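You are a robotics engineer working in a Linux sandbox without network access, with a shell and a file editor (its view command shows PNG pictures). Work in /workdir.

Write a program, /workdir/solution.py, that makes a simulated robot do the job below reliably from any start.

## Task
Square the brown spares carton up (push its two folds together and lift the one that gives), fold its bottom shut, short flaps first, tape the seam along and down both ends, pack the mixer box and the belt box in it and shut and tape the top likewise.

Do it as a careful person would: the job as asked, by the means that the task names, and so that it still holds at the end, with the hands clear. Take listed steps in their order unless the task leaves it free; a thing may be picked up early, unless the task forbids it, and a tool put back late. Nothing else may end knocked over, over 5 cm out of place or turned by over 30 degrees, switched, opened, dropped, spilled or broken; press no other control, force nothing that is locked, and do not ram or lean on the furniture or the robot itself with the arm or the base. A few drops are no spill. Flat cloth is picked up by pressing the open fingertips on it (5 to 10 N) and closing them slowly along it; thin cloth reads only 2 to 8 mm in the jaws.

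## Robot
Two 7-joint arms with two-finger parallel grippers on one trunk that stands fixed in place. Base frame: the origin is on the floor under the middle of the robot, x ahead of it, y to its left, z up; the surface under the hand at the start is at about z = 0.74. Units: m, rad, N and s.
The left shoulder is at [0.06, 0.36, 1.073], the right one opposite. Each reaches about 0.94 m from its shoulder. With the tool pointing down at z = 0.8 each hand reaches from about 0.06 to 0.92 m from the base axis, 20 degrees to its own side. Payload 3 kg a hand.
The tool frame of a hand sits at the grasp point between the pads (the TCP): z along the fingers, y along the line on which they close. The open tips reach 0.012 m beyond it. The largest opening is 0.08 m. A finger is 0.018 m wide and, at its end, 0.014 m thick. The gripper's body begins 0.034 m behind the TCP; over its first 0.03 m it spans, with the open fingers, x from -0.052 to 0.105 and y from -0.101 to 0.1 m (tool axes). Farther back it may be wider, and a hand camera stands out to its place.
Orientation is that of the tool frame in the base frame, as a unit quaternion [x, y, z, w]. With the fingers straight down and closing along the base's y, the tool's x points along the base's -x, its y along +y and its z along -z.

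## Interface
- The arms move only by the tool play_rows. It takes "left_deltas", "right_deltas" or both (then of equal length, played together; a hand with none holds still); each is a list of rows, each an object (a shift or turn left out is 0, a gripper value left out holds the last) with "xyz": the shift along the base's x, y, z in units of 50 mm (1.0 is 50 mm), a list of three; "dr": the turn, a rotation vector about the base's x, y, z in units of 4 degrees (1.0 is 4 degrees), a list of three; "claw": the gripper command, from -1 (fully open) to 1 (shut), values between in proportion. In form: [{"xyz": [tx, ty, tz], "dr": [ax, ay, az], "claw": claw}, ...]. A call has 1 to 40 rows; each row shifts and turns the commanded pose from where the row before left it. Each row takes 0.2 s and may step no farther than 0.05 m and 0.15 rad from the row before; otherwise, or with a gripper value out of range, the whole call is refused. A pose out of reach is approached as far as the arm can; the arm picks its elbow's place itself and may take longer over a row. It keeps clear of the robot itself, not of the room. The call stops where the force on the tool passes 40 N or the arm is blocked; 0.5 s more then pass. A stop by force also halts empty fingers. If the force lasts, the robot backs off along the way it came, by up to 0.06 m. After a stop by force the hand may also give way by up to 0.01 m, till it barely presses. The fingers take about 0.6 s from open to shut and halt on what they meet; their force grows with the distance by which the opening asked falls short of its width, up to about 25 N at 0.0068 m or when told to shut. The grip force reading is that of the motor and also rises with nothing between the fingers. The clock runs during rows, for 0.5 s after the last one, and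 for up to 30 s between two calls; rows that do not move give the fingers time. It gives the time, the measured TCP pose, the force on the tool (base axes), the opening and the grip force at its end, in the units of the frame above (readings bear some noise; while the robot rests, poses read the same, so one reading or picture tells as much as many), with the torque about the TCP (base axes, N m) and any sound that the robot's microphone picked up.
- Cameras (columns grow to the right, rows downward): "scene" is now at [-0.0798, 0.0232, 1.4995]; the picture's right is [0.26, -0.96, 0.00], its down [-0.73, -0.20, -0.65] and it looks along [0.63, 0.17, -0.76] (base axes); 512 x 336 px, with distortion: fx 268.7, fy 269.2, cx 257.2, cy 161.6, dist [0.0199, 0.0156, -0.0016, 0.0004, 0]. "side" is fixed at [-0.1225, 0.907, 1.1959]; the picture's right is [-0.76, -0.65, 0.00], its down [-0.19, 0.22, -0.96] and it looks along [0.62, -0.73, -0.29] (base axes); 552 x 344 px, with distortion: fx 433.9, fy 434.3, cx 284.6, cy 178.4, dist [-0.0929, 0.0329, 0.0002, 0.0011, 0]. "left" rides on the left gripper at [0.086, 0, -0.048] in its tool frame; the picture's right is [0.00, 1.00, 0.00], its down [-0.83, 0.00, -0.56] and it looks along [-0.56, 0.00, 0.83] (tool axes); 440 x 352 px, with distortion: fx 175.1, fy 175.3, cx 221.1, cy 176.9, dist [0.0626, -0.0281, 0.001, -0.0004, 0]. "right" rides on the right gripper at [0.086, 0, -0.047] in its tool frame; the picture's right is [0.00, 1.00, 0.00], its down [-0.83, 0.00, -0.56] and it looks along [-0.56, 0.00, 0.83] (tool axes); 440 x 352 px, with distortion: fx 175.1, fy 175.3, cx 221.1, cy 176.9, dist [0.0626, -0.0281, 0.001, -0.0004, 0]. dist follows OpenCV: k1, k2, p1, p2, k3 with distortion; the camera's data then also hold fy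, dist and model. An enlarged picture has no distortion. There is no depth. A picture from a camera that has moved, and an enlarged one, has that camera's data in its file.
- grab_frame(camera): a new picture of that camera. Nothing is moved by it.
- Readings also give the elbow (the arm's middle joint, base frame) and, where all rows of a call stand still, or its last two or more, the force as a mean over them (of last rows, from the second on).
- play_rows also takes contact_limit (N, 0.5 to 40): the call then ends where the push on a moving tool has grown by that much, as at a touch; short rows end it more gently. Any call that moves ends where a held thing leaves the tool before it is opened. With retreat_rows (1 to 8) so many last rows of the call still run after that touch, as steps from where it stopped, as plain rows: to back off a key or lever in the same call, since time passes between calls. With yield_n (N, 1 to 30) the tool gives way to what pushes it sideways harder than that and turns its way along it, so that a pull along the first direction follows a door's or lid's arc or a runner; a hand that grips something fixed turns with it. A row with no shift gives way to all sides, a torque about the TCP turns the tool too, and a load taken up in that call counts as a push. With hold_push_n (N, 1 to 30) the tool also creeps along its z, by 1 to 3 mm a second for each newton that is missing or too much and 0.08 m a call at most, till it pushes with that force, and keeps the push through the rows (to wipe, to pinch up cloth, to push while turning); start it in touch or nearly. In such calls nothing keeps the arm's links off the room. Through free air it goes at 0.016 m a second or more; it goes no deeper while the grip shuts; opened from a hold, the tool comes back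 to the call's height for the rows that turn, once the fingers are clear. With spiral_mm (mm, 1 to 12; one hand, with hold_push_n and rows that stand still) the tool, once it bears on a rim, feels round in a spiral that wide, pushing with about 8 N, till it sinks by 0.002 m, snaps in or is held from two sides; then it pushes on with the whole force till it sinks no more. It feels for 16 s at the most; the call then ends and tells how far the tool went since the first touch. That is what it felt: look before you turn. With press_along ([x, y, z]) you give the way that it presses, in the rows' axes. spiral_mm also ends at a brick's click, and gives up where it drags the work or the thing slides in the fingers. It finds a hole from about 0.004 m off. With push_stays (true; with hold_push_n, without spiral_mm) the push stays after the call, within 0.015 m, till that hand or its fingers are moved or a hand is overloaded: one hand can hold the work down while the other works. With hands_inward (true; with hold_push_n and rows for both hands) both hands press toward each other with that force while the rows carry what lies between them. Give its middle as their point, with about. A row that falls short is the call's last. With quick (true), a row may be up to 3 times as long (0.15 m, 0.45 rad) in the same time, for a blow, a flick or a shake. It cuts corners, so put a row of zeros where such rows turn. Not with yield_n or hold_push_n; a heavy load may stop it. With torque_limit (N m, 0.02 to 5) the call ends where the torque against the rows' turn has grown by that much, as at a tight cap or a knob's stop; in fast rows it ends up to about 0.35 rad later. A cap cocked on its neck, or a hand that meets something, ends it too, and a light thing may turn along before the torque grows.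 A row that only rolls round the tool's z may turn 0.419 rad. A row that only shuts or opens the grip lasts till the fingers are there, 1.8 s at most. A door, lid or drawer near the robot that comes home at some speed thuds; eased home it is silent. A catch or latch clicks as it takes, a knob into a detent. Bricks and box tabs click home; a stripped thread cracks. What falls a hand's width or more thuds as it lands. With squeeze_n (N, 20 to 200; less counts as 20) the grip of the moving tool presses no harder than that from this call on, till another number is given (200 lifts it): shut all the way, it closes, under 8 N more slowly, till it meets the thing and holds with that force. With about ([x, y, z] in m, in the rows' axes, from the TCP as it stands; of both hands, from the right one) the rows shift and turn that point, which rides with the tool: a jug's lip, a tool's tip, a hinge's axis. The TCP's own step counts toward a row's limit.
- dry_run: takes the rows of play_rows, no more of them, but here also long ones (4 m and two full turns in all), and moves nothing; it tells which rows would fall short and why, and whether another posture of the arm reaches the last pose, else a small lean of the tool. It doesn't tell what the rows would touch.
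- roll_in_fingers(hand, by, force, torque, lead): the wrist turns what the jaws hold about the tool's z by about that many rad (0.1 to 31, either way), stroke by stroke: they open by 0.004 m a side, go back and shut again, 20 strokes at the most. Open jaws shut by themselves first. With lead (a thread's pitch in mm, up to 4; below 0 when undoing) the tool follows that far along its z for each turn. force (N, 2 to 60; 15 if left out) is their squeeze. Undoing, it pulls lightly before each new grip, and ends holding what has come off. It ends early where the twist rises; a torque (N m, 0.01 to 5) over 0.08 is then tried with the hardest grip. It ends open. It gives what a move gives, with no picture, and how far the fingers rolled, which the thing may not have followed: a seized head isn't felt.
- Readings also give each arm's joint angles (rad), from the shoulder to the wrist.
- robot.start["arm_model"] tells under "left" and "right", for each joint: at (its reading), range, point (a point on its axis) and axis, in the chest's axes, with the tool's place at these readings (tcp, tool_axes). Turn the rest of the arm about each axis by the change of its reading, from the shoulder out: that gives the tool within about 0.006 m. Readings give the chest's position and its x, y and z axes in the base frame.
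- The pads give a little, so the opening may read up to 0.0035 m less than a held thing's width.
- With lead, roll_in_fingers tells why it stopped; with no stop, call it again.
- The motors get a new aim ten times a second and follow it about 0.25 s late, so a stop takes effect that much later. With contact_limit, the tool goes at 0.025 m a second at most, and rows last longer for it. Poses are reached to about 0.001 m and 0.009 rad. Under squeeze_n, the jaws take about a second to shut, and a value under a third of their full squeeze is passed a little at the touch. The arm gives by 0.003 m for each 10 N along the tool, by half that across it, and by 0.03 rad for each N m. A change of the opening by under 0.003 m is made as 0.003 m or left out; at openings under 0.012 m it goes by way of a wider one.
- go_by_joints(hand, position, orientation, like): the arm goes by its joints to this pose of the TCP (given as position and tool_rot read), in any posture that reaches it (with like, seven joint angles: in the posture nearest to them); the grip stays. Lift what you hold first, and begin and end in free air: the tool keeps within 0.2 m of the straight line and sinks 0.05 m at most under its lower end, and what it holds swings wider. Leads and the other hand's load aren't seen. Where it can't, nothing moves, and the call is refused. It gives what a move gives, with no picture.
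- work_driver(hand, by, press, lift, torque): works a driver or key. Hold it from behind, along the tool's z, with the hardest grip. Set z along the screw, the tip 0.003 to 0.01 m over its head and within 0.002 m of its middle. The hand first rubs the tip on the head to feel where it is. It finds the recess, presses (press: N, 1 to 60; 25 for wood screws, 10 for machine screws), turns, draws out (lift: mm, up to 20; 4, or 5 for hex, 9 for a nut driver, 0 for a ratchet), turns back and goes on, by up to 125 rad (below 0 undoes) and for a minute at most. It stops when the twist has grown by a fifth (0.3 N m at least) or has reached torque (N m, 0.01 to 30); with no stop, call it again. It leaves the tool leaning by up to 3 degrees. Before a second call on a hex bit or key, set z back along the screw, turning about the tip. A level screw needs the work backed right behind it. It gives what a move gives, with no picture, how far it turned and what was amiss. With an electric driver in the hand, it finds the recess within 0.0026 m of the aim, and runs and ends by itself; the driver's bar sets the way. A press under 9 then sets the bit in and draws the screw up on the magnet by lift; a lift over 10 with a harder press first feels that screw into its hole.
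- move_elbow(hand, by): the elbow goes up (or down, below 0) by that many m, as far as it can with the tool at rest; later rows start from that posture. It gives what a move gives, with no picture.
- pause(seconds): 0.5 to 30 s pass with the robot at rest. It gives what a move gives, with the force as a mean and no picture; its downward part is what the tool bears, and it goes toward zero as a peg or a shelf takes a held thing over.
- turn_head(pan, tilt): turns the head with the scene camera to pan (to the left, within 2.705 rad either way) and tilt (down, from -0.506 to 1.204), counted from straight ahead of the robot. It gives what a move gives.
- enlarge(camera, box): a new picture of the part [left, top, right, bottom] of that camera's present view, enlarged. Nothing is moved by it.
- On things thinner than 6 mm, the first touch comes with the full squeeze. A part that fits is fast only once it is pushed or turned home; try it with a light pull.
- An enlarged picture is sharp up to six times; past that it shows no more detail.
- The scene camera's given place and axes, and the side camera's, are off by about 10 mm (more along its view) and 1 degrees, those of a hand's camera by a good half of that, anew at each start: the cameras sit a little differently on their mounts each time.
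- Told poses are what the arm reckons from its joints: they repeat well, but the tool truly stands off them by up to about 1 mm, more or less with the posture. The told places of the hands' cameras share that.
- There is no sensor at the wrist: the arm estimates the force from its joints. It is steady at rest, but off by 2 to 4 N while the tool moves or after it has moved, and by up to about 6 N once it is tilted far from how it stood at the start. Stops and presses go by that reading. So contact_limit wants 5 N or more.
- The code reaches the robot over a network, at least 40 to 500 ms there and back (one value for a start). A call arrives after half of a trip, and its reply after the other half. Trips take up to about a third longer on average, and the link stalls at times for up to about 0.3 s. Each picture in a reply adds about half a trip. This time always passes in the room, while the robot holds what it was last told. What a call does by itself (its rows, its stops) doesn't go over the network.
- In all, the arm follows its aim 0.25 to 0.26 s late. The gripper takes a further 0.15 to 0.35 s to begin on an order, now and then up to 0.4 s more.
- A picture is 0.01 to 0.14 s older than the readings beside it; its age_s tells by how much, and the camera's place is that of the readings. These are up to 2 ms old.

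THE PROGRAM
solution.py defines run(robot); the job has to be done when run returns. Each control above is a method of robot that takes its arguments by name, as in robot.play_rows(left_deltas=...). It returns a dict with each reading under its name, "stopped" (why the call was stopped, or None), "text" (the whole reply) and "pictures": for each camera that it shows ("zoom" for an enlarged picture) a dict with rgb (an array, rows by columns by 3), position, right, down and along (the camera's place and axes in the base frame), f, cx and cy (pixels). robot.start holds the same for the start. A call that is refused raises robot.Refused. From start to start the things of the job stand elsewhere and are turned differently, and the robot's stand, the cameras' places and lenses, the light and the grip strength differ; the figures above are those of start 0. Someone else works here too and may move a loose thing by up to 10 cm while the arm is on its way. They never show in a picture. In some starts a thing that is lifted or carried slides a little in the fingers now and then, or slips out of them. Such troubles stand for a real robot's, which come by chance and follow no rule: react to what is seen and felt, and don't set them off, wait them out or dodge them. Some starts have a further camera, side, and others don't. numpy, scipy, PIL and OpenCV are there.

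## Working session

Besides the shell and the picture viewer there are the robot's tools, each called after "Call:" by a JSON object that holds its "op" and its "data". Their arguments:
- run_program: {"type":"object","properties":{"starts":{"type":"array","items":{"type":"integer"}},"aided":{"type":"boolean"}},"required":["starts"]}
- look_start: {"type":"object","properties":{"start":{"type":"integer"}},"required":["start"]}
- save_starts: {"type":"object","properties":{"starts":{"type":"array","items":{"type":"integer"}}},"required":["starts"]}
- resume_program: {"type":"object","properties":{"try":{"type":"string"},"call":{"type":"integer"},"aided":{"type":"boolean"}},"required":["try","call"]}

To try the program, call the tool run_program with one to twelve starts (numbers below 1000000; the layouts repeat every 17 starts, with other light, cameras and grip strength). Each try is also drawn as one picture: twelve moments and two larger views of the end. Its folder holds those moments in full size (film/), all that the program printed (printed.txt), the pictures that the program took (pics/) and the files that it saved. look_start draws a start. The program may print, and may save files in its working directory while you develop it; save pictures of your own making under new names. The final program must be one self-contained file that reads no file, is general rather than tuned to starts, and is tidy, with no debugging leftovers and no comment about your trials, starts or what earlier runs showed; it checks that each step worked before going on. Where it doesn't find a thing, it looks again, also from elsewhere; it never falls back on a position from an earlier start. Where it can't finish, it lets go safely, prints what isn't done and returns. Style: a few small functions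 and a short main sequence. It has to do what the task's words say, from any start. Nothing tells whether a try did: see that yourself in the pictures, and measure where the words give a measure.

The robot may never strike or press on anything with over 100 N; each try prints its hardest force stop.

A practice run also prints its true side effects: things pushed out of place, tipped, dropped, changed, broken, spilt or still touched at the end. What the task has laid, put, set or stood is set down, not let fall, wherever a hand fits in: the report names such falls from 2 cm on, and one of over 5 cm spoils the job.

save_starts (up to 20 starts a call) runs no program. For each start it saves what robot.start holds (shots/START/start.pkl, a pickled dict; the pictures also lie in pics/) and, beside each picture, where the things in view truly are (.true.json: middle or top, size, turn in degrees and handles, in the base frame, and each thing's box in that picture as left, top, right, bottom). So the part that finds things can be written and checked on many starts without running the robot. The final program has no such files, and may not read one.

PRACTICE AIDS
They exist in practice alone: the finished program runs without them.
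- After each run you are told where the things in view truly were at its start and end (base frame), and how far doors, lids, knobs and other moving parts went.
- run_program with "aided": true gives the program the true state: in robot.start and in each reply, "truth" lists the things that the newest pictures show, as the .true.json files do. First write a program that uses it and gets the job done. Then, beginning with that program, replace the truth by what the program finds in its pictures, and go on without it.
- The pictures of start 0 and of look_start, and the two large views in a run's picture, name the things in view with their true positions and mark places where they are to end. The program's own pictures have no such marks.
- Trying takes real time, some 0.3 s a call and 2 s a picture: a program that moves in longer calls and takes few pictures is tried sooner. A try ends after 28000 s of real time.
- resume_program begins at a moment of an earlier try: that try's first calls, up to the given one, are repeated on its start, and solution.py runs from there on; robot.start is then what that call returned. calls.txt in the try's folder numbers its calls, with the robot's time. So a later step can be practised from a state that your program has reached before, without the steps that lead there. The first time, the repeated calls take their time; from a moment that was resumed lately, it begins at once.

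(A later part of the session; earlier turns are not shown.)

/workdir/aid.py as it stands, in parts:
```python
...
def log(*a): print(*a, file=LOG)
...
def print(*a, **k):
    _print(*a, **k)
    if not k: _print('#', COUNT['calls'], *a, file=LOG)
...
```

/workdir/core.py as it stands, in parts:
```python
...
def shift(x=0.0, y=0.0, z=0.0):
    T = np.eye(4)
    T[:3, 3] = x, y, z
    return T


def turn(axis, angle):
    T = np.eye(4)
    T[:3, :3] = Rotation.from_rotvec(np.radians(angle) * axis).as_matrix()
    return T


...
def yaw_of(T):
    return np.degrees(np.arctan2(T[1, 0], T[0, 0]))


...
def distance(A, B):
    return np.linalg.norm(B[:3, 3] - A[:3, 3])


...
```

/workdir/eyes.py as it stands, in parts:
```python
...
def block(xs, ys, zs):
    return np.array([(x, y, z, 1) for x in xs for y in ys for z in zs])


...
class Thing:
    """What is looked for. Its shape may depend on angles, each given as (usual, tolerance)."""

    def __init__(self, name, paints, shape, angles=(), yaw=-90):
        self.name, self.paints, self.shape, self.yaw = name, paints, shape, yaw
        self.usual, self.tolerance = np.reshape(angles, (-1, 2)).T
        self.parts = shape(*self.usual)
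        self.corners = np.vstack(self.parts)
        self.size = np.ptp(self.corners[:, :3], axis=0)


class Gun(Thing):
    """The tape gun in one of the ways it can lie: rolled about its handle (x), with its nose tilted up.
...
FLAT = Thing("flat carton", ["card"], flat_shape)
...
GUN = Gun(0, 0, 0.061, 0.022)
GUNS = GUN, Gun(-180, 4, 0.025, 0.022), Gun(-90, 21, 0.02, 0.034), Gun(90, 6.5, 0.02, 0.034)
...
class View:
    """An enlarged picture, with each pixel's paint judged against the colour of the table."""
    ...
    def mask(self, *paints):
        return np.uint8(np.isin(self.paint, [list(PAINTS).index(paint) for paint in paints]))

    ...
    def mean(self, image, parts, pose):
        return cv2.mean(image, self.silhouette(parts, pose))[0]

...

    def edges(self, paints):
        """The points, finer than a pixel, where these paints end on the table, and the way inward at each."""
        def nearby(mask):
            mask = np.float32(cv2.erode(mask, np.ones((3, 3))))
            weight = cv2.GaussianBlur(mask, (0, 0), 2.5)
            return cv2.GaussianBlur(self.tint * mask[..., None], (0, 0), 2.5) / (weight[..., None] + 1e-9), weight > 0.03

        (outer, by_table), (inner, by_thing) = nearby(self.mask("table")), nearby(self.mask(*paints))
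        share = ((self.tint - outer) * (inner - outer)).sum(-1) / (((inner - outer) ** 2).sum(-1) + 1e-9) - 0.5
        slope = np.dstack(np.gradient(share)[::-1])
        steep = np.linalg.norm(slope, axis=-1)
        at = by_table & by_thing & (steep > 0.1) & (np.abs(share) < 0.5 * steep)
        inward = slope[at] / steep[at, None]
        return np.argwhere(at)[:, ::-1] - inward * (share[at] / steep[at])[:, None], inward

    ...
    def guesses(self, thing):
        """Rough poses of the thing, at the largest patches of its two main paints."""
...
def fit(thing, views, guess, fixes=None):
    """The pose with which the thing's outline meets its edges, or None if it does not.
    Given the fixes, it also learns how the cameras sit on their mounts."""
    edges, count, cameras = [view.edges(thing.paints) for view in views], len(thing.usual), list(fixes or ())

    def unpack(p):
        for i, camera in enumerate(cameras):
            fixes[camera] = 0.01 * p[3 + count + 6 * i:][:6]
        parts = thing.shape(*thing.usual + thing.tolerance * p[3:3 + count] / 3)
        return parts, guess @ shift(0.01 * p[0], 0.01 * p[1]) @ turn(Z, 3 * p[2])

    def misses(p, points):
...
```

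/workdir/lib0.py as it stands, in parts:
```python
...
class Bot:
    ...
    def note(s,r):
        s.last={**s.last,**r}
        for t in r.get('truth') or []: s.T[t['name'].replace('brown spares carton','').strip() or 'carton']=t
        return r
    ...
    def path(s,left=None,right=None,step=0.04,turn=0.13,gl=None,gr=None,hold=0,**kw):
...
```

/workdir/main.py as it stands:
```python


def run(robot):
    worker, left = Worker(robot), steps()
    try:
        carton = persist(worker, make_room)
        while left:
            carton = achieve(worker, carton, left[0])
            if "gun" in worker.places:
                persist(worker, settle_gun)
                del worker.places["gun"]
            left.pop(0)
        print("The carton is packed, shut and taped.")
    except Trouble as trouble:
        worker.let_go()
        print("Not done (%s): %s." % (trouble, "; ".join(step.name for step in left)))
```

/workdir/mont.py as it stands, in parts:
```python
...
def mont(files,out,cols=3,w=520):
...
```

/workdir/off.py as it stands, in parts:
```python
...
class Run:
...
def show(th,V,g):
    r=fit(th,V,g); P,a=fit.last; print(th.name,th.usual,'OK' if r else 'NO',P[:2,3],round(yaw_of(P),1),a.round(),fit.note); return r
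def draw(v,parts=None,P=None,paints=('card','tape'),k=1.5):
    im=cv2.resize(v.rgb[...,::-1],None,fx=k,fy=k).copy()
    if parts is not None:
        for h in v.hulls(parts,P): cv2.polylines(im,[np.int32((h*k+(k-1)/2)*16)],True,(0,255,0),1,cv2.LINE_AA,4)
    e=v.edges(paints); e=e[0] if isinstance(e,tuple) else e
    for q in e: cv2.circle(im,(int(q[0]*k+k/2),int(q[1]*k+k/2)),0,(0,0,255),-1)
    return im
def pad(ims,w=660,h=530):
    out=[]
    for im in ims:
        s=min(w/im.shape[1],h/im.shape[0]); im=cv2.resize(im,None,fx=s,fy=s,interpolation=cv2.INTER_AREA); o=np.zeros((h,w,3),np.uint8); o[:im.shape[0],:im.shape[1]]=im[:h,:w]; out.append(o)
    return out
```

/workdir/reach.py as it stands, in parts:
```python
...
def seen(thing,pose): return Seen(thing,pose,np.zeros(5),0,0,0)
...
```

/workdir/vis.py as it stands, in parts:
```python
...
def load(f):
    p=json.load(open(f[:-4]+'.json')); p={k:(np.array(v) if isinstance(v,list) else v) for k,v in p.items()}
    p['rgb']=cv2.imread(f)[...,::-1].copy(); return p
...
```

Call:
{"op": "run_program", "data": {"starts": [97], "aided": true}}

```text
start 97: the program ran to its end; ended at 192 s after 87 calls; force stops 0; side effects: none; picture: runs/102_start97/film.png
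truly, at the start (base frame, m): brown spares carton middle [0.531, -0.146, 0.742], turned -90.0 degrees; mixer box middle [0.371, 0.06, 0.759], turned 103.0 degrees; brown spares carton inside top [0.487, -0.146, 0.818], turned -90.0 degrees; belt box middle [0.551, 0.077, 0.757], turned 134.0 degrees; brown spares carton back wall middle [0.53, -0.296, 0.751], turned to 178.0 degrees (shut 90.0, open 0.0); brown spares carton back bottom flap middle [0.441, -0.295, 0.751], turned to 0.0 degrees (shut 90.0, open 0.0); brown spares carton left wall middle [0.532, -0.111, 0.748], turned to 2.0 degrees (shut 90.0, open 0.0); brown spares carton back top flap middle [0.619, -0.296, 0.751], turned to 0.0 degrees (shut 90.0, open 0.0); brown spares carton left top flap middle [0.617, -0.111, 0.748], turned to 0.0 degrees (shut 90.0, open 0.0); brown spares carton left bottom flap middle [0.447, -0.11, 0.748], turned to 0.0 degrees (shut 90.0, open 0.0); red tape gun middle [0.584, -0.531, 0.769], turned 6.0 degrees; brown spares carton front top flap middle [0.62, -0.147, 0.742], turned to 0.0 degrees (shut 90.0, open 0.0); brown spares carton front bottom flap middle [0.443, -0.145, 0.742], turned to 0.0 degrees (shut 90.0, open 0.0); leaflet middle [0.849, -0.131, 0.873], turned -89.0 degrees; invoice binder middle [0.89, 0.33, 0.865], turned -90.0 degrees
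truly, at the end (base frame, m): brown spares carton middle [0.552, -0.057, 0.742], turned -90.0 degrees; mixer box middle [0.4, 0.243, 0.759], turned 90.0 degrees; brown spares carton inside top [0.507, -0.057, 0.818], turned -90.0 degrees; belt box middle [0.559, 0.243, 0.757], turned 90.0 degrees; brown spares carton left bottom flap middle [0.468, 0.059, 0.819], turned to -0.0 degrees (shut 90.0, open 0.0); brown spares carton left wall middle [0.552, 0.058, 0.819], turned to 92.6 degrees (shut 90.0, open 0.0); red tape gun middle [0.584, -0.531, 0.769], turned 6.0 degrees; brown spares carton back bottom flap middle [0.463, -0.049, 0.895], turned to 0.0 degrees (shut 90.0, open 0.0); brown spares carton back wall middle [0.552, -0.05, 0.895], turned to 87.4 degrees (shut 90.0, open 0.0); brown spares carton left top flap middle [0.637, 0.058, 0.819], turned to -0.0 degrees (shut 90.0, open 0.0); brown spares carton back top flap middle [0.641, -0.051, 0.895], turned to 0.0 degrees (shut 90.0, open 0.0); brown spares carton right bottom flap middle [0.466, -0.165, 0.818], turned to 0.0 degrees (shut 90.0, open 0.0); brown spares carton right wall middle [0.551, -0.165, 0.819], turned to 92.6 degrees (shut 90.0, open 0.0); brown spares carton right top flap middle [0.636, -0.166, 0.818], turned to -0.0 degrees (shut 90.0, open 0.0)
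truly, parts that move: brown spares carton back wall turns from 90 (shut) to 0 (open) degrees: 178 at the start, 45 to 178 on the way, 87.4 at the end; brown spares carton back bottom flap turns from 90 (shut) to 0 (open) degrees: 0 at the start, 0 to 0 on the way, 0 at the end; brown spares carton left wall turns from 90 (shut) to 0 (open) degrees: 2 at the start, 2 to 135 on the way, 92.6 at the end; brown spares carton back top flap turns from 90 (shut) to 0 (open) degrees: 0 at the start, 0 to 0 on the way, 0 at the end; brown spares carton left top flap turns from 90 (shut) to 0 (open) degrees: 0 at the start, 0 to 0 on the way, -0 at the end; brown spares carton left bottom flap turns from 90 (shut) to 0 (open) degrees: 0 at the start, 0 to 0 on the way, -0 at the end; brown spares carton front top flap turns from 90 (shut) to 0 (open) degrees: 0 at the start, 0 to 0.1 on the way, 0.1 at the end; brown spares carton front bottom flap turns from 90 (shut) to 0 (open) degrees: 0 at the start, 0 to 0.1 on the way, 0.1 at the end
```

View /workdir/pics/m.png

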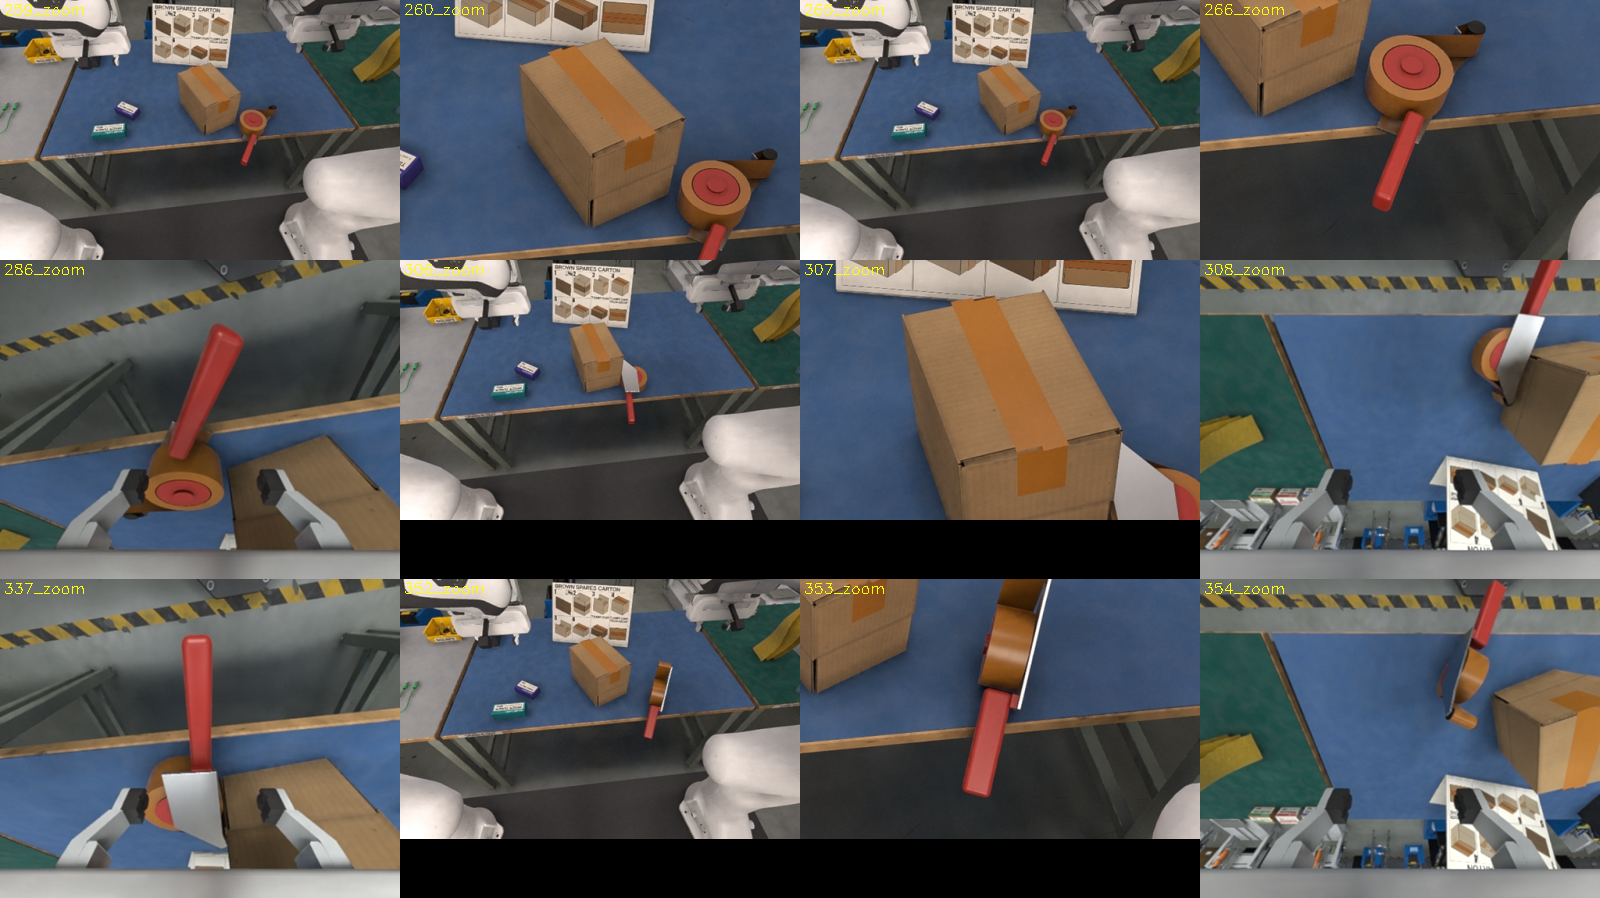

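```bash
cd /workdir && grep "square_up" runs/102_start97/log.txt | sed -n 2,4p | cut -c1-120; cat lietest.py; echo ------; cat picktest.py; echo -----; cat runs/100_start104/pics/266_zoom.json | tr -d '\n ' | cut -c1-600
```

```text
71 square_up:664  t128 L[0.549 0.074 0.771] F[1 1 1] g59.9 R[ 0.548 -0.339  0.771] F[-2 -1  0] g59.9  |  lw=2 [0.551, -0
72 square_up:665  t131 L[0.55  0.061 0.754] F[-2 27  4] g60.3 R[ 0.548 -0.326  0.753] F[ -1 -27   0] g59.9  |  lw=2 [0.5
73 square_up:667  t137 L[0.55  0.061 0.753] F[-1  6 -1] g59.9 R[ 0.548 -0.283  0.857] F[-1 -4  1] g59.9  |  lw=45 [0.551
from off import *
from multiprocessing import Pool
def job(p):
    try: R=Run(p[5:])
    except IndexError: R=Run(p[5:],ast.literal_eval(re.search(r'FIX=(.*)',open(p+'/solution.py').read())[1]))
    L=R.log.split('\n'); out=[]
    for i,l in enumerate(L):
        if 'fit tape gun0 sr' not in l and 'fit tape gun0 rs' not in l: continue
        pics=[int(x.split()[0]) for x in L[:i] if re.match(r'\d+ +pic ',x)][-3:]
        if pics[-1] not in R.pics: continue
        V=[R.view(c) for c in pics]; W=V[0] if V[0].camera=='scene' else W; guess=next((T for T in W.guesses(GUN) if T[1,3]<-.3),None)
        if guess is None: continue
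        pass; row=[]
        for paints in (['red','tape'],['red','tape','card']):
            for g in GUNS:
                g.paints=paints; s=fit(g,V[1:],guess); row.append(fit.note[-1]*(1 if s else -1))
        out.append((pics[-1],row))
        if len(out)>=N: break
    return p,out
N=int(sys.argv[1])
if __name__=='__main__':
    P=[p for d in sys.argv[2:] for p in sorted(glob.glob('runs/%s*'%d))]
    for p,out in Pool().map(job,P):
        for c,row in out: print(p[5:].ljust(13),c,' '.join('%5.2f'%r for r in row[:4]),'|',' '.join('%5.2f'%r for r in row[4:]))
------
from off import *
from multiprocessing import Pool
def job(p):
    try: R=Run(p[5:])
    except IndexError: R=Run(p[5:],ast.literal_eval(re.search(r'FIX=(.*)',open(p+'/solution.py').read())[1]))
    L=R.log.split('\n'); out=[]
    pose=lambda m: spot(*map(float,m.groups()[:3]))
    pat=r'OK \[\s*(\S+)\s+(\S+)\s*\] (\S+) .*err\((\S+) (\S+) (\S+)\)'
    for i,l in enumerate(L):
        if 'fit tape gun0 r OK' not in l or 'err' not in l: continue
        m=re.search(pat,l); e=list(map(float,m.groups()[3:])); truth=pose(m)@np.linalg.inv(shift(e[0]/1e3,e[1]/1e3)@turn(Z,e[2]))
        pics=[int(x.split()[0]) for x in L[:i] if re.match(r'\d+ +pic ',x)][-3:]
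        g=[x for x in L[:i] if 'fit tape gun0 sr OK' in x][-1]; guess=pose(re.search(pat,g))
        if pics[-1] not in R.pics: continue
        V=[R.view(c) for c in pics]; row=[]
        for paints in (['red','tape'],['red','tape','card']):
            GUN.paints=paints
            two=fit(GUN,V[:2],guess); n2=fit.note
            for s in (two,fit(GUN,V[2:],guess),fit(GUN,V,guess)):
                D=np.linalg.inv(truth)@s.pose if s else None
                row.append([D[0,3]*1e3,(D@shift(.06))[1,3]*1e3,yaw_of(D)] if s else [99]*3)
        out.append(row)
    return p,out
if __name__=='__main__':
    P=[p for d in sys.argv[1:] for p in sorted(glob.glob('runs/%s*'%d))]
    A=[]
    for p,out in Pool().map(job,P):
        A+=out
        for row in out[:3]: print(p[5:].ljust(13),' | '.join('%5.1f %4.1f %4.1f'%tuple(r) for r in row))
    A=np.array(A); print(len(A),'rms',np.sqrt((A**2).mean(0)).round(1).tolist()); print('max',np.abs(A).max(0).round(1).tolist())
-----
{"position":[-0.0763,-0.0087,1.5006],"right":[-0.0984,-0.9951,0.0],"down":[-0.7475,0.0739,-0.6601],"along":[0.6569,-0.0649,-0.7512],"f":873.6,"cx":44.9,"cy":28.5,"age_s":0.017}
```

```bash
cd /workdir && cat off.py; nproc; grep -c "fit tape gun0 [sr][sr] " runs/09[6-9]*/log.txt | tr '\n' ' '; ls runs | wc -l; du -sh runs; cat fliptest.txt
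```

```text
"""offline helpers: views of a run by call number"""
import json,re,glob,sys,ast
exec(open('core.py').read()+open('eyes.py').read()+open('skills.py').read())
from vis import load
from mont import mont
np.set_printoptions(precision=3,suppress=True,linewidth=200)
class Run:
    def __init__(s,d,fixes=None):
        s.d=sorted(glob.glob('runs/%s*'%d))[0]; s.log=open(s.d+'/log.txt').read()
        f=re.findall(r'FIXES (\{.*\})',s.log); s.fixes={k:np.array(v) for k,v in (fixes or ast.literal_eval(f[-1])).items()}
        calls=[(int(a),b) for a,b in re.findall(r'^(\d+) +pic (\w+)',s.log,re.M)][1:]
        s.pics=dict(zip([c for c,_ in calls],zip([b for _,b in calls],[f for f in sorted(glob.glob(s.d+'/pics/*_zoom.png')) if f>sorted(glob.glob(s.d+'/pics/*_scene.png'))[-1]])))
    def view(s,call):
        c,f=s.pics[call]; p=load(f); v=View(c,p,s.fixes); v.rgb=p['rgb']; return v
def show(th,V,g):
    r=fit(th,V,g); P,a=fit.last; print(th.name,th.usual,'OK' if r else 'NO',P[:2,3],round(yaw_of(P),1),a.round(),fit.note); return r
def draw(v,parts=None,P=None,paints=('card','tape'),k=1.5):
    im=cv2.resize(v.rgb[...,::-1],None,fx=k,fy=k).copy()
    if parts is not None:
        for h in v.hulls(parts,P): cv2.polylines(im,[np.int32((h*k+(k-1)/2)*16)],True,(0,255,0),1,cv2.LINE_AA,4)
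    e=v.edges(paints); e=e[0] if isinstance(e,tuple) else e
    for q in e: cv2.circle(im,(int(q[0]*k+k/2),int(q[1]*k+k/2)),0,(0,0,255),-1)
    return im
def pad(ims,w=660,h=530):
    out=[]
    for im in ims:
        s=min(w/im.shape[1],h/im.shape[0]); im=cv2.resize(im,None,fx=s,fy=s,interpolation=cv2.INTER_AREA); o=np.zeros((h,w,3),np.uint8); o[:im.shape[0],:im.shape[1]]=im[:h,:w]; out.append(o)
    return out
2
runs/096_start101/log.txt:4 runs/096_start52/log.txt:4 runs/096_start58/log.txt:4 runs/096_start77/log.txt:9 runs/096_start84/log.txt:4 runs/096_start96/log.txt:10 runs/097_start52/log.txt:15 runs/098_start52/log.txt:12 runs/099_start52/log.txt:10 167
3.3G	runs
def lay_as(worker, lie, place):
    pose = settle_gun(worker); gun = GUN
    way = hoist(worker, gun, pick(worker, "right", gun, pose, gun.hold, gun.width))
    right = spot(0.53, worker.places["carton"][1, 3] - 0.25, -60) @ tips(0, 0, 0.236 - 0.036, 180, -70)
    left = right @ shift(0.072 + 0.036) @ turn(Y, -90)
    worker.move(right=way + [right], step=0.02, swing=0.08)
    left = left @ shift(z=-0.005)
    pre = turn(Z, -lie.rolled)
    worker.move(left=[left @ shift(z=-0.07), left @ shift(z=-0.07) @ pre, left @ pre], gap=0.08, step=0.025, settle=2)
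    worker.grip("left", lie.width); worker.release("right")
    worker.move(right=[right @ shift(z=-0.09)])
    a = 0
    worker.move(left=[left @ turn(Z, -lie.rolled * k) for k in (0.5, 0)], swing=0.1)
    worker.move(right=[right @ shift(GUN.grip_at - lie.grip_at, 0, z) for z in (-0.07, 0)], step=0.02, settle=2)
    worker.grip("right", lie.width)
    worker.way_back["right"] = hoist(worker, lie, place)[::-1]
    worker.release("left", 0.05)
    worker.move(left=[shift(0, y) @ left @ shift(z=-0.07) @ turn(Z, a * k) for y, k in ((0, 1), (0.15, 0.5))] + [PARK["left"]])
    worker.let_go()
def run(robot):
    sizes(robot); w = Worker(robot)
    w.fixes.update({c: np.array(v) for c, v in FIX.items()}); w.places.update({k: spot(*v) for k, v in PLACES.items()})
    w.park(); w.places['gun'] = settle_gun(w)
    for i, place in LIES:
        try:
            lay_as(w, GUNS[i], spot(*place)); log('--- laid as', GUNS[i].rolled, TRUTH['red tape gun'])
            persist(w, settle_gun); log('--- settled', TRUTH['red tape gun'])
        except Trouble as t: print('GAVE UP', t); w.let_go()
```

```bash
cd /workdir && cat > u104.py <<'E'
from off import *
class U:
    """an unaided run: pictures by file number, cameras told by their place"""
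    def __init__(s,d):
        s.d='runs/'+d; s.fixes={c:np.zeros(6) for c in ('scene','left','right')}
        s.n=[int(f.split('/')[-1][:3]) for f in sorted(glob.glob(s.d+'/pics/*_zoom.png'))]
        V=[s.view(n,c) for n,c in zip(s.n,('scene','scene','left','right','left','right','scene'))]
        g=next(V[0].guesses(FLAT)); seen=fit(FLAT,V[2:],g,s.fixes)
        slots = [block([-0.04, -0.03], [side * 0.06, side * 0.12], [0.01]) for side in (-1, 1)]
        fit(FLAT,V[2:],min(seen.pose, seen.pose @ turn(Z, 180), key=lambda T: V[-1].mean(V[-1].light, slots, T)),s.fixes)
    def view(s,n,c=None):
        p=load('%s/pics/%03d_zoom.png'%(s.d,n)); c=c or ('scene' if p['position'][2]>1.4 else 'right' if p['position'][1]<-.1 else 'left')
        v=View(c,p,s.fixes); v.rgb=p['rgb']; return v
if __name__=='__main__':
    R=U('100_start104'); print({c:np.round(v,5).tolist() for c,v in R.fixes.items()})
    ims=[]
    for a in range(265,286):
        try: v=R.view(a); print(a,v.camera,v.told[:3,3],int(v.f))
        except FileNotFoundError: pass
    W=R.view(265); g=next(W.guesses(GUN)); print(g[:2,3],yaw_of(g))
    V=[R.view(266),R.view(267)]
    for th in GUNS: show(th,V,g); ims+=[draw(v,th.parts,fit.last[0],th.paints) for v in V]
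    mont(pad(ims,480,380),'pics/m.png',4,440)
E
python3 u104.py
```

```text
{'scene': [-0.0045, -0.00496, -0.00137, 0.00288, -0.00309, 0.01744], 'left': [-0.00296, -0.00073, -0.00186, -0.00396, 0.00572, -0.01204], 'right': [-0.00107, -0.00303, -0.00822, -0.0148, 0.00078, 0.00168]}
265 scene [-0.076 -0.009  1.501] 278
266 scene [-0.076 -0.009  1.501] 873
267 right [ 0.415 -0.44   1.139] 163
268 scene [-0.076 -0.009  1.501] 1160
269 right [ 0.415 -0.44   1.139] 163
270 scene [-0.076 -0.009  1.501] 1086
271 right [ 0.415 -0.44   1.139] 163
272 left [0.415 0.239 1.139] 163
273 right [ 0.415 -0.44   1.139] 163
274 right [ 0.415 -0.44   1.139] 163
275 right [ 0.415 -0.44   1.139] 163
277 right [ 0.415 -0.44   1.139] 163
278 scene [-0.076 -0.009  1.501] 278
279 scene [-0.076 -0.009  1.501] 278
280 scene [-0.076 -0.009  1.501] 278
282 scene [-0.076 -0.009  1.501] 278
283 scene [-0.076 -0.009  1.501] 873
284 right [ 0.444 -0.689  1.14 ] 163
[ 0.313 -0.229] -30.00000000000003
tape gun [] OK [ 0.326 -0.238] -31.7 [] (136, 0.76, 0.0, 16121, 0.22)
tape gun [] OK [ 0.328 -0.232] -11.8 [] (139, 0.76, 0.0, 13980, 0.25)
tape gun [] NO [ 0.389 -0.177] -64.6 [] (48, 0.24, 0.106, 6333, 0.07)
tape gun [] NO [ 0.394 -0.183] -63.7 [] (45, 0.23, 0.097, 6231, 0.07)
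```

View /workdir/pics/m.png

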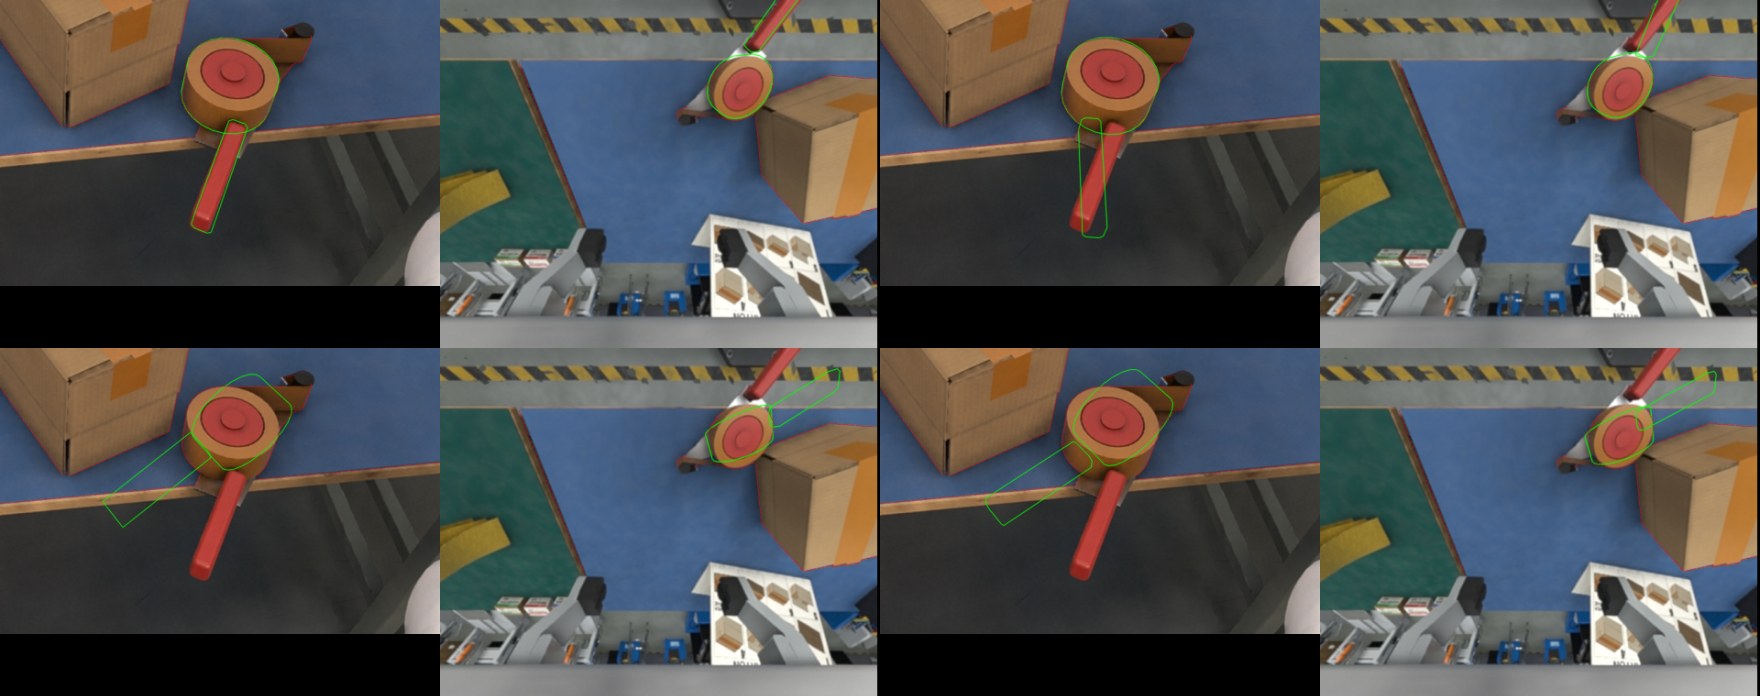

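```bash
cd /workdir && mkdir -p old/parts100 && cp core.py eyes.py skills.py main.py aid.py old/parts100/ && python3 - <<'E'
s=open('eyes.py').read()
s=s.replace('''    def edges(self, paints):
        """The points, finer than a pixel, where these paints end on the table, and the way inward at each."""''','''    def edges(self, thing):
        """The points, finer than a pixel, where the thing's paints end on its ground, and the way inward at each."""''')
s=s.replace('''(outer, by_table), (inner, by_thing) = nearby(self.mask("table")), nearby(self.mask(*paints))''','''(outer, by_ground), (inner, by_thing) = nearby(self.mask(*thing.ground)), nearby(self.mask(*thing.paints))''')
s=s.replace("at = by_table & by_thing","at = by_ground & by_thing")
s=s.replace("view.edges(thing.paints) for","view.edges(thing) for")
s=s.replace('''each given as (usual, tolerance)."""

''','''each given as (usual, tolerance)."""
    ground = ["table"]

''')
open('eyes.py','w').write(s)
s=open('off.py').read()
s=s.replace("e=v.edges(paints);","e=v.edges(paints if isinstance(paints,Thing) else FLAT);")
open('off.py','w').write(s)
E
cat > lie2.py <<'E'
from u104 import *
import pickle,os
def cases():
    C=[]
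    for d in ('096_start101','096_start52','096_start58','096_start77','096_start84','096_start96','097_start52','098_start52','099_start52'):
        p='runs/'+d
        try: R=Run(d)
        except IndexError: R=Run(d,ast.literal_eval(re.search(r'FIX=(.*)',open(p+'/solution.py').read())[1]))
        L=R.log.split('\n'); last=None
        for i,l in enumerate(L):
            if 'fit tape gun0 sr' not in l and 'fit tape gun0 rs' not in l: continue
            pics=[int(x.split()[0]) for x in L[:i] if re.match(r'\d+ +pic ',x)][-3:]
            if pics[-1] not in R.pics: continue
            V=[R.view(c) for c in pics]; W=V[0] if V[0].camera=='scene' else W; guess=next((T for T in W.guesses(GUN) if T[1,3]<-.3),None)
            if guess is None or (last is not None and distance(last,guess)<.004): continue
            last=guess; C.append((d+':%d'%pics[-1],V[1:],guess))
    R=U('100_start104')
    for a,b,c in ((265,266,267),(312,313,314),(352,353,354)):
        C.append(('104:%d'%a,[R.view(b),R.view(c)],next(R.view(a).guesses(GUN))))
    return C
if not os.path.exists('pics/lies.pkl'): pickle.dump(cases(),open('pics/lies.pkl','wb'))
C=pickle.load(open('pics/lies.pkl','rb'))
def job(i):
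    n,V,guess=C[i]; row=[]
    for ground in (['table'],['table','grey','green']):
        for g in GUNS:
            g.ground=ground; s=fit(g,V,guess); row.append(fit.note[-1]*(1 if s else -1))
    return n,row
if __name__=='__main__':
    from multiprocessing import Pool
    for n,row in Pool().map(job,range(len(C))): print(n.ljust(18),' '.join('%5.2f'%r for r in row[:4]),'|',' '.join('%5.2f'%r for r in row[4:]))
    mont(pad([C[i][1][0].rgb[...,::-1].copy() for i in range(len(C))],240,200),'pics/m.png',8,200)
E
time python3 lie2.py
```

```text
096_start101:146    0.49  0.31 -0.36 -0.21 |  0.58  0.39 -0.38 -0.24
096_start101:195    0.50  0.32 -0.35 -0.24 |  0.61  0.39 -0.41 -0.26
096_start101:375    0.51  0.31 -0.36 -0.22 |  0.62  0.38 -0.41 -0.21
096_start52:125     0.59  0.37 -0.30 -0.19 |  0.62 -0.35 -0.31 -0.22
096_start52:174     0.61 -0.36  0.33 -0.17 |  0.62  0.37 -0.31 -0.19
096_start58:149     0.55  0.35  0.36 -0.21 |  0.59 -0.36  0.42 -0.24
096_start58:199     0.56 -0.31  0.36 -0.19 |  0.58  0.39  0.39 -0.23
096_start58:378     0.55 -0.33  0.36 -0.20 |  0.58 -0.37  0.40 -0.23
096_start77:146     0.56  0.34  0.37 -0.22 |  0.63  0.40  0.41 -0.23
096_start77:195     0.57 -0.29 -0.19 -0.20 |  0.64 -0.32 -0.23 -0.22
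096_start77:346     0.60  0.36  0.31 -0.19 |  0.65  0.40 -0.34 -0.21
096_start77:357     0.57  0.34  0.38 -0.23 |  0.63  0.41  0.43 -0.23
096_start77:377     0.41 -0.19 -0.16 -0.14 |  0.45 -0.21 -0.16 -0.13
096_start77:388     0.57  0.36  0.38 -0.24 |  0.63  0.41  0.40 -0.25
096_start84:146     0.47  0.33  0.35 -0.21 |  0.55 -0.36  0.35 -0.21
096_start84:382     0.50 -0.30  0.36 -0.21 |  0.56 -0.35  0.40 -0.23
096_start96:137     0.57  0.34  0.39 -0.21 |  0.63  0.39 -0.37 -0.23
096_start96:157     0.49 -0.28 -0.16 -0.17 |  0.54 -0.23 -0.16 -0.16
097_start52:6       0.60 -0.35 -0.30 -0.21 |  0.65  0.36 -0.34 -0.17
097_start52:35      0.26  0.47 -0.15 -0.09 |  0.28  0.47 -0.13 -0.14
097_start52:65      0.59  0.37 -0.31 -0.18 |  0.64 -0.35 -0.32 -0.21
097_start52:90     -0.10 -0.06 -0.10 -0.09 | -0.10 -0.08 -0.11 -0.08
098_start52:6       0.58  0.37 -0.31 -0.19 |  0.63  0.37 -0.32 -0.20
098_start52:30     -0.09 -0.09 -0.08 -0.08 | -0.10 -0.12 -0.09 -0.07
098_start52:45     -0.12 -0.10 -0.04 -0.14 | -0.13 -0.07 -0.06 -0.06
099_start52:6       0.58  0.35 -0.30 -0.18 |  0.63  0.39  0.35 -0.18
099_start52:36     -0.15 -0.20  0.61  0.59 | -0.35 -0.27  0.64  0.54
099_start52:50     -0.18 -0.20  0.60  0.57 | -0.25 -0.24  0.59  0.49
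099_start52:77      0.60 -0.33  0.32 -0.20 |  0.64  0.42 -0.33 -0.19
099_start52:106    -0.10 -0.18  0.43  0.39 | -0.17 -0.17  0.51  0.46
099_start52:132     0.58 -0.35 -0.30 -0.18 |  0.63  0.38 -0.30 -0.22
104:265             0.22  0.25 -0.07 -0.07 |  0.52 -0.34 -0.20 -0.22
104:312            -0.03 -0.04 -0.09 -0.04 | -0.03 -0.04 -0.07 -0.05
104:352            -0.12 -0.07 -0.07  0.10 | -0.16 -0.13 -0.14 -0.17
real	1m26.471s
user	1m34.110s
sys	0m1.536s
```

View /workdir/pics/m.png

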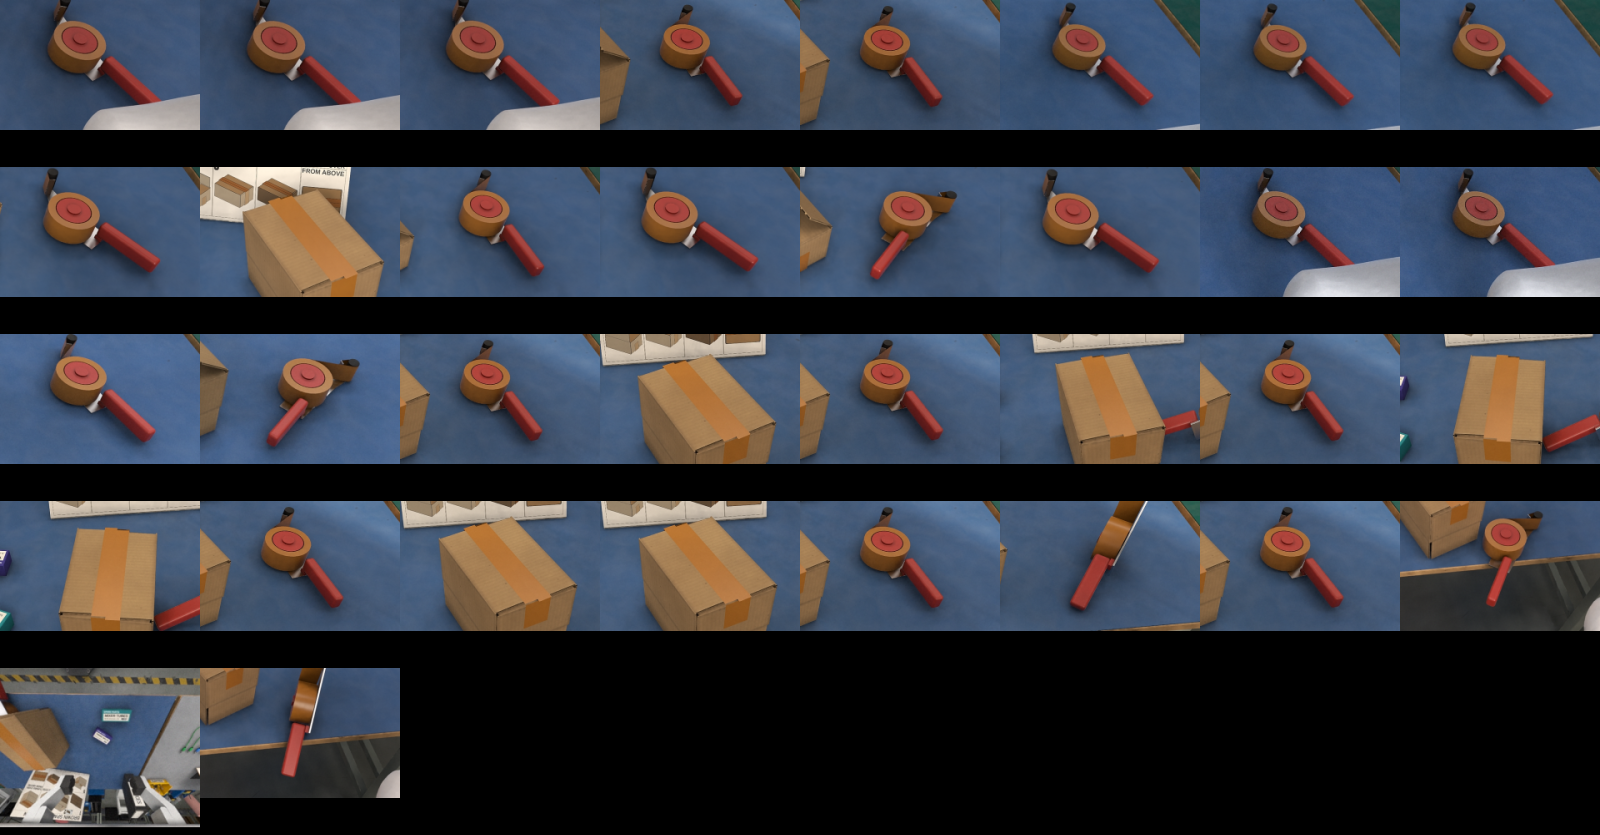

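```bash
cd /workdir && cat > lie3.py <<'E'
from u104 import *
R=U('100_start104'); Gun.ground=['table','grey','green']
ims=[]
for a,b,c in ((352,353,354),):
    V=[R.view(b),R.view(c)]; g=next(R.view(a).guesses(GUN)); print(g[:2,3],yaw_of(g))
    for rolled in (-90,90):
        def shape(tilt,rolled=rolled):
            T=turn(Y,-tilt)@turn(X,rolled); T=shift(z=-(np.vstack([Gun.PARTS[0],Gun.FEET[-49:]])@T.T)[:,2].min())@T
            return [p@T.T for p in Gun.PARTS]
        for t0 in (10,30):
            th=Thing('gun',['red','tape','card'],shape,[(t0,40)]); th.ground=Gun.ground
            show(th,V,g); ims+=[draw(v,th.shape(*fit.last[1]),fit.last[0],th) for v in V]
mont(pad(ims,480,380),'pics/m.png',4,440)
E
python3 lie3.py
```

```text
[ 0.471 -0.31 ] 150.0
gun [10] NO [ 0.45  -0.288] 153.4 [-6.] (118, 0.53, 0.06, 4859, 0.18)
gun [30] NO [ 0.452 -0.295] 160.8 [19.] (78, 0.42, 0.021, 3636, 0.15)
gun [10] NO [ 0.447 -0.289] 153.3 [9.] (93, 0.54, 0.05, 2456, 0.17)
gun [30] NO [ 0.488 -0.316] 153.2 [30.] (51, 0.39, 0.106, 2528, 0.11)
```

View /workdir/pics/m.png

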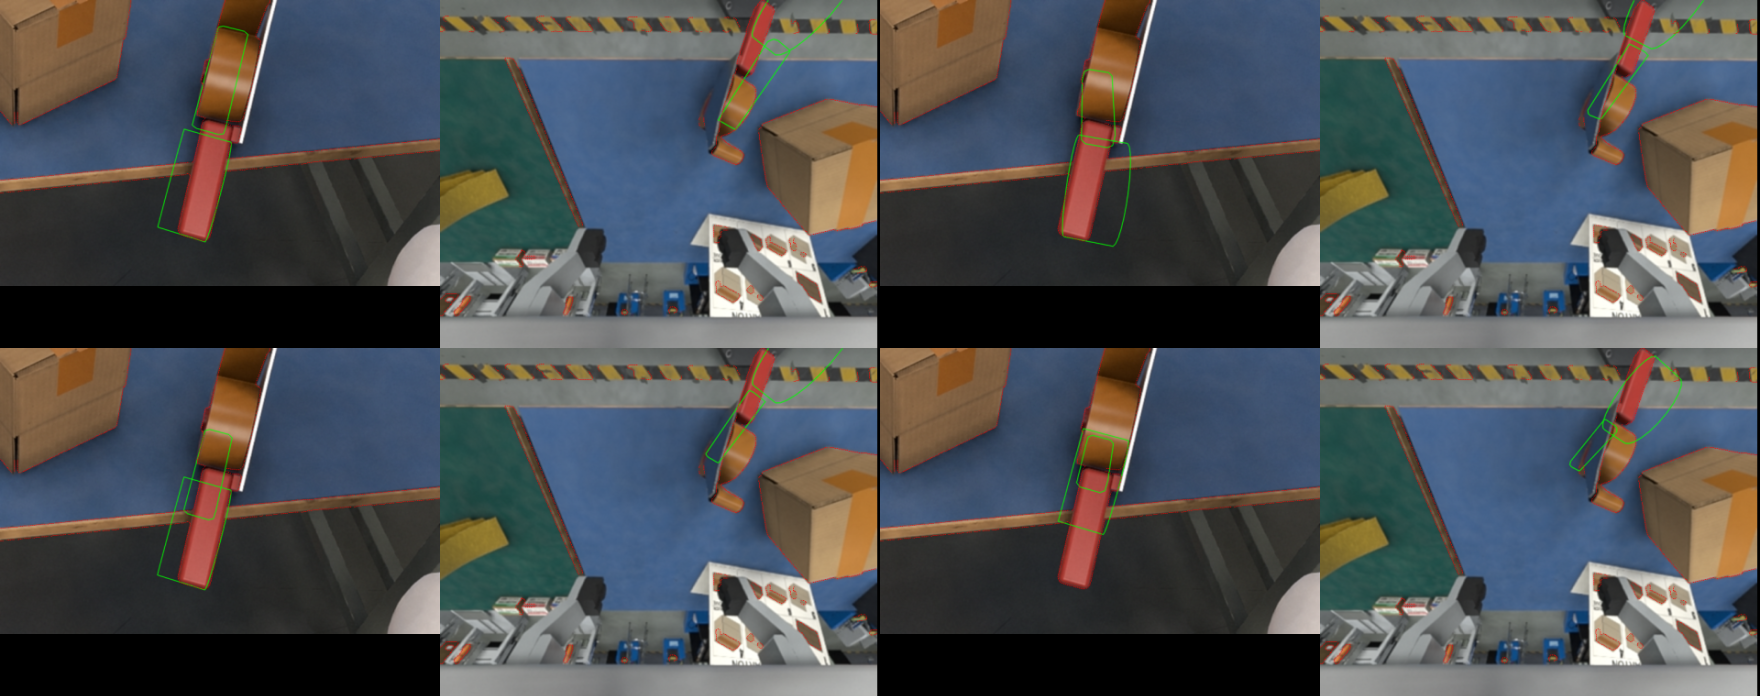

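```bash
cd /workdir && cat > lie3.py <<'E'
from u104 import *
R=U('100_start104'); Gun.ground=['table','grey','green']
ims=[]
V=[R.view(353),R.view(354)]; g=next(R.view(352).guesses(GUN))
print([ (T[:2,3],round(yaw_of(T))) for th in GUNS for T in islice(R.view(352).guesses(th),1)])
g2=g@shift(0.13)@turn(Z,180)
for th in GUNS: 
    show(th,V,g2)
    if abs(th.rolled)==90: ims+=[draw(v,th.parts,fit.last[0],th) for v in V]
for rolled in (-90,90):
    def shape(tilt,rolled=rolled):
        T=turn(Y,-tilt)@turn(X,rolled); T=shift(z=-(np.vstack([Gun.PARTS[0],Gun.FEET[-49:]])@T.T)[:,2].min())@T
        return [p@T.T for p in Gun.PARTS]
    th=Thing('gun',['red','tape','card'],shape,[(20,40)]); th.ground=Gun.ground
    show(th,V,g2); ims+=[draw(v,th.shape(*fit.last[1]),fit.last[0],th) for v in V]
print('flipped')
W=R.view(306)
for k,g in enumerate(W.guesses(GUN)): print(g[:2,3],yaw_of(g))
for a in range(306,337):
    try: v=R.view(a); print(a,v.camera,int(v.f),end='; ')
    except FileNotFoundError: pass
mont(pad(ims,480,380),'pics/m.png',4,440)
E
python3 lie3.py
```

```text
[(array([ 0.471, -0.31 ]), 150), (array([ 0.471, -0.308]), 170), (array([ 0.368, -0.257]), -30), (array([ 0.371, -0.267]), -20)]
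tape gun [] NO [ 0.36  -0.262] -24.6 [] (109, 0.44, 0.192, 3823, 0.18)
tape gun [] NO [ 0.355 -0.259] -22.5 [] (107, 0.44, 0.294, 2499, 0.18)
tape gun [] OK [ 0.36  -0.257] -25.4 [] (235, 0.72, 0.037, 10914, 0.39)
tape gun [] OK [ 0.365 -0.259] -24.8 [] (260, 0.76, 0.037, 11059, 0.42)
gun [20] OK [ 0.365 -0.261] -24.3 [33.] (306, 0.88, 0.039, 11886, 0.5)
gun [20] OK [ 0.368 -0.261] -23.7 [14.] (259, 0.76, 0.039, 11133, 0.42)
flipped
[ 0.637 -0.099] 9.999999999999998
[ 0.441 -0.214] 140.0
[ 0.547 -0.209] 50.00000000000001
306 scene 278; 307 scene 1122; 308 right 163; 309 scene 896; 310 right 163; 311 scene 1319; 312 right 163; 313 left 163; 314 right 163; 315 right 163; 316 right 163; 317 right 163; 318 scene 278; 319 scene 278; 320 scene 278; 322 scene 278; 323 scene 1122; 324 right 163; 325 scene 896; 326 right 163; 327 scene 1319; 328 right 163; 329 left 163; 330 right 163; 331 right 163; 332 scene 278; 333 scene 278; 334 scene 278; 
```

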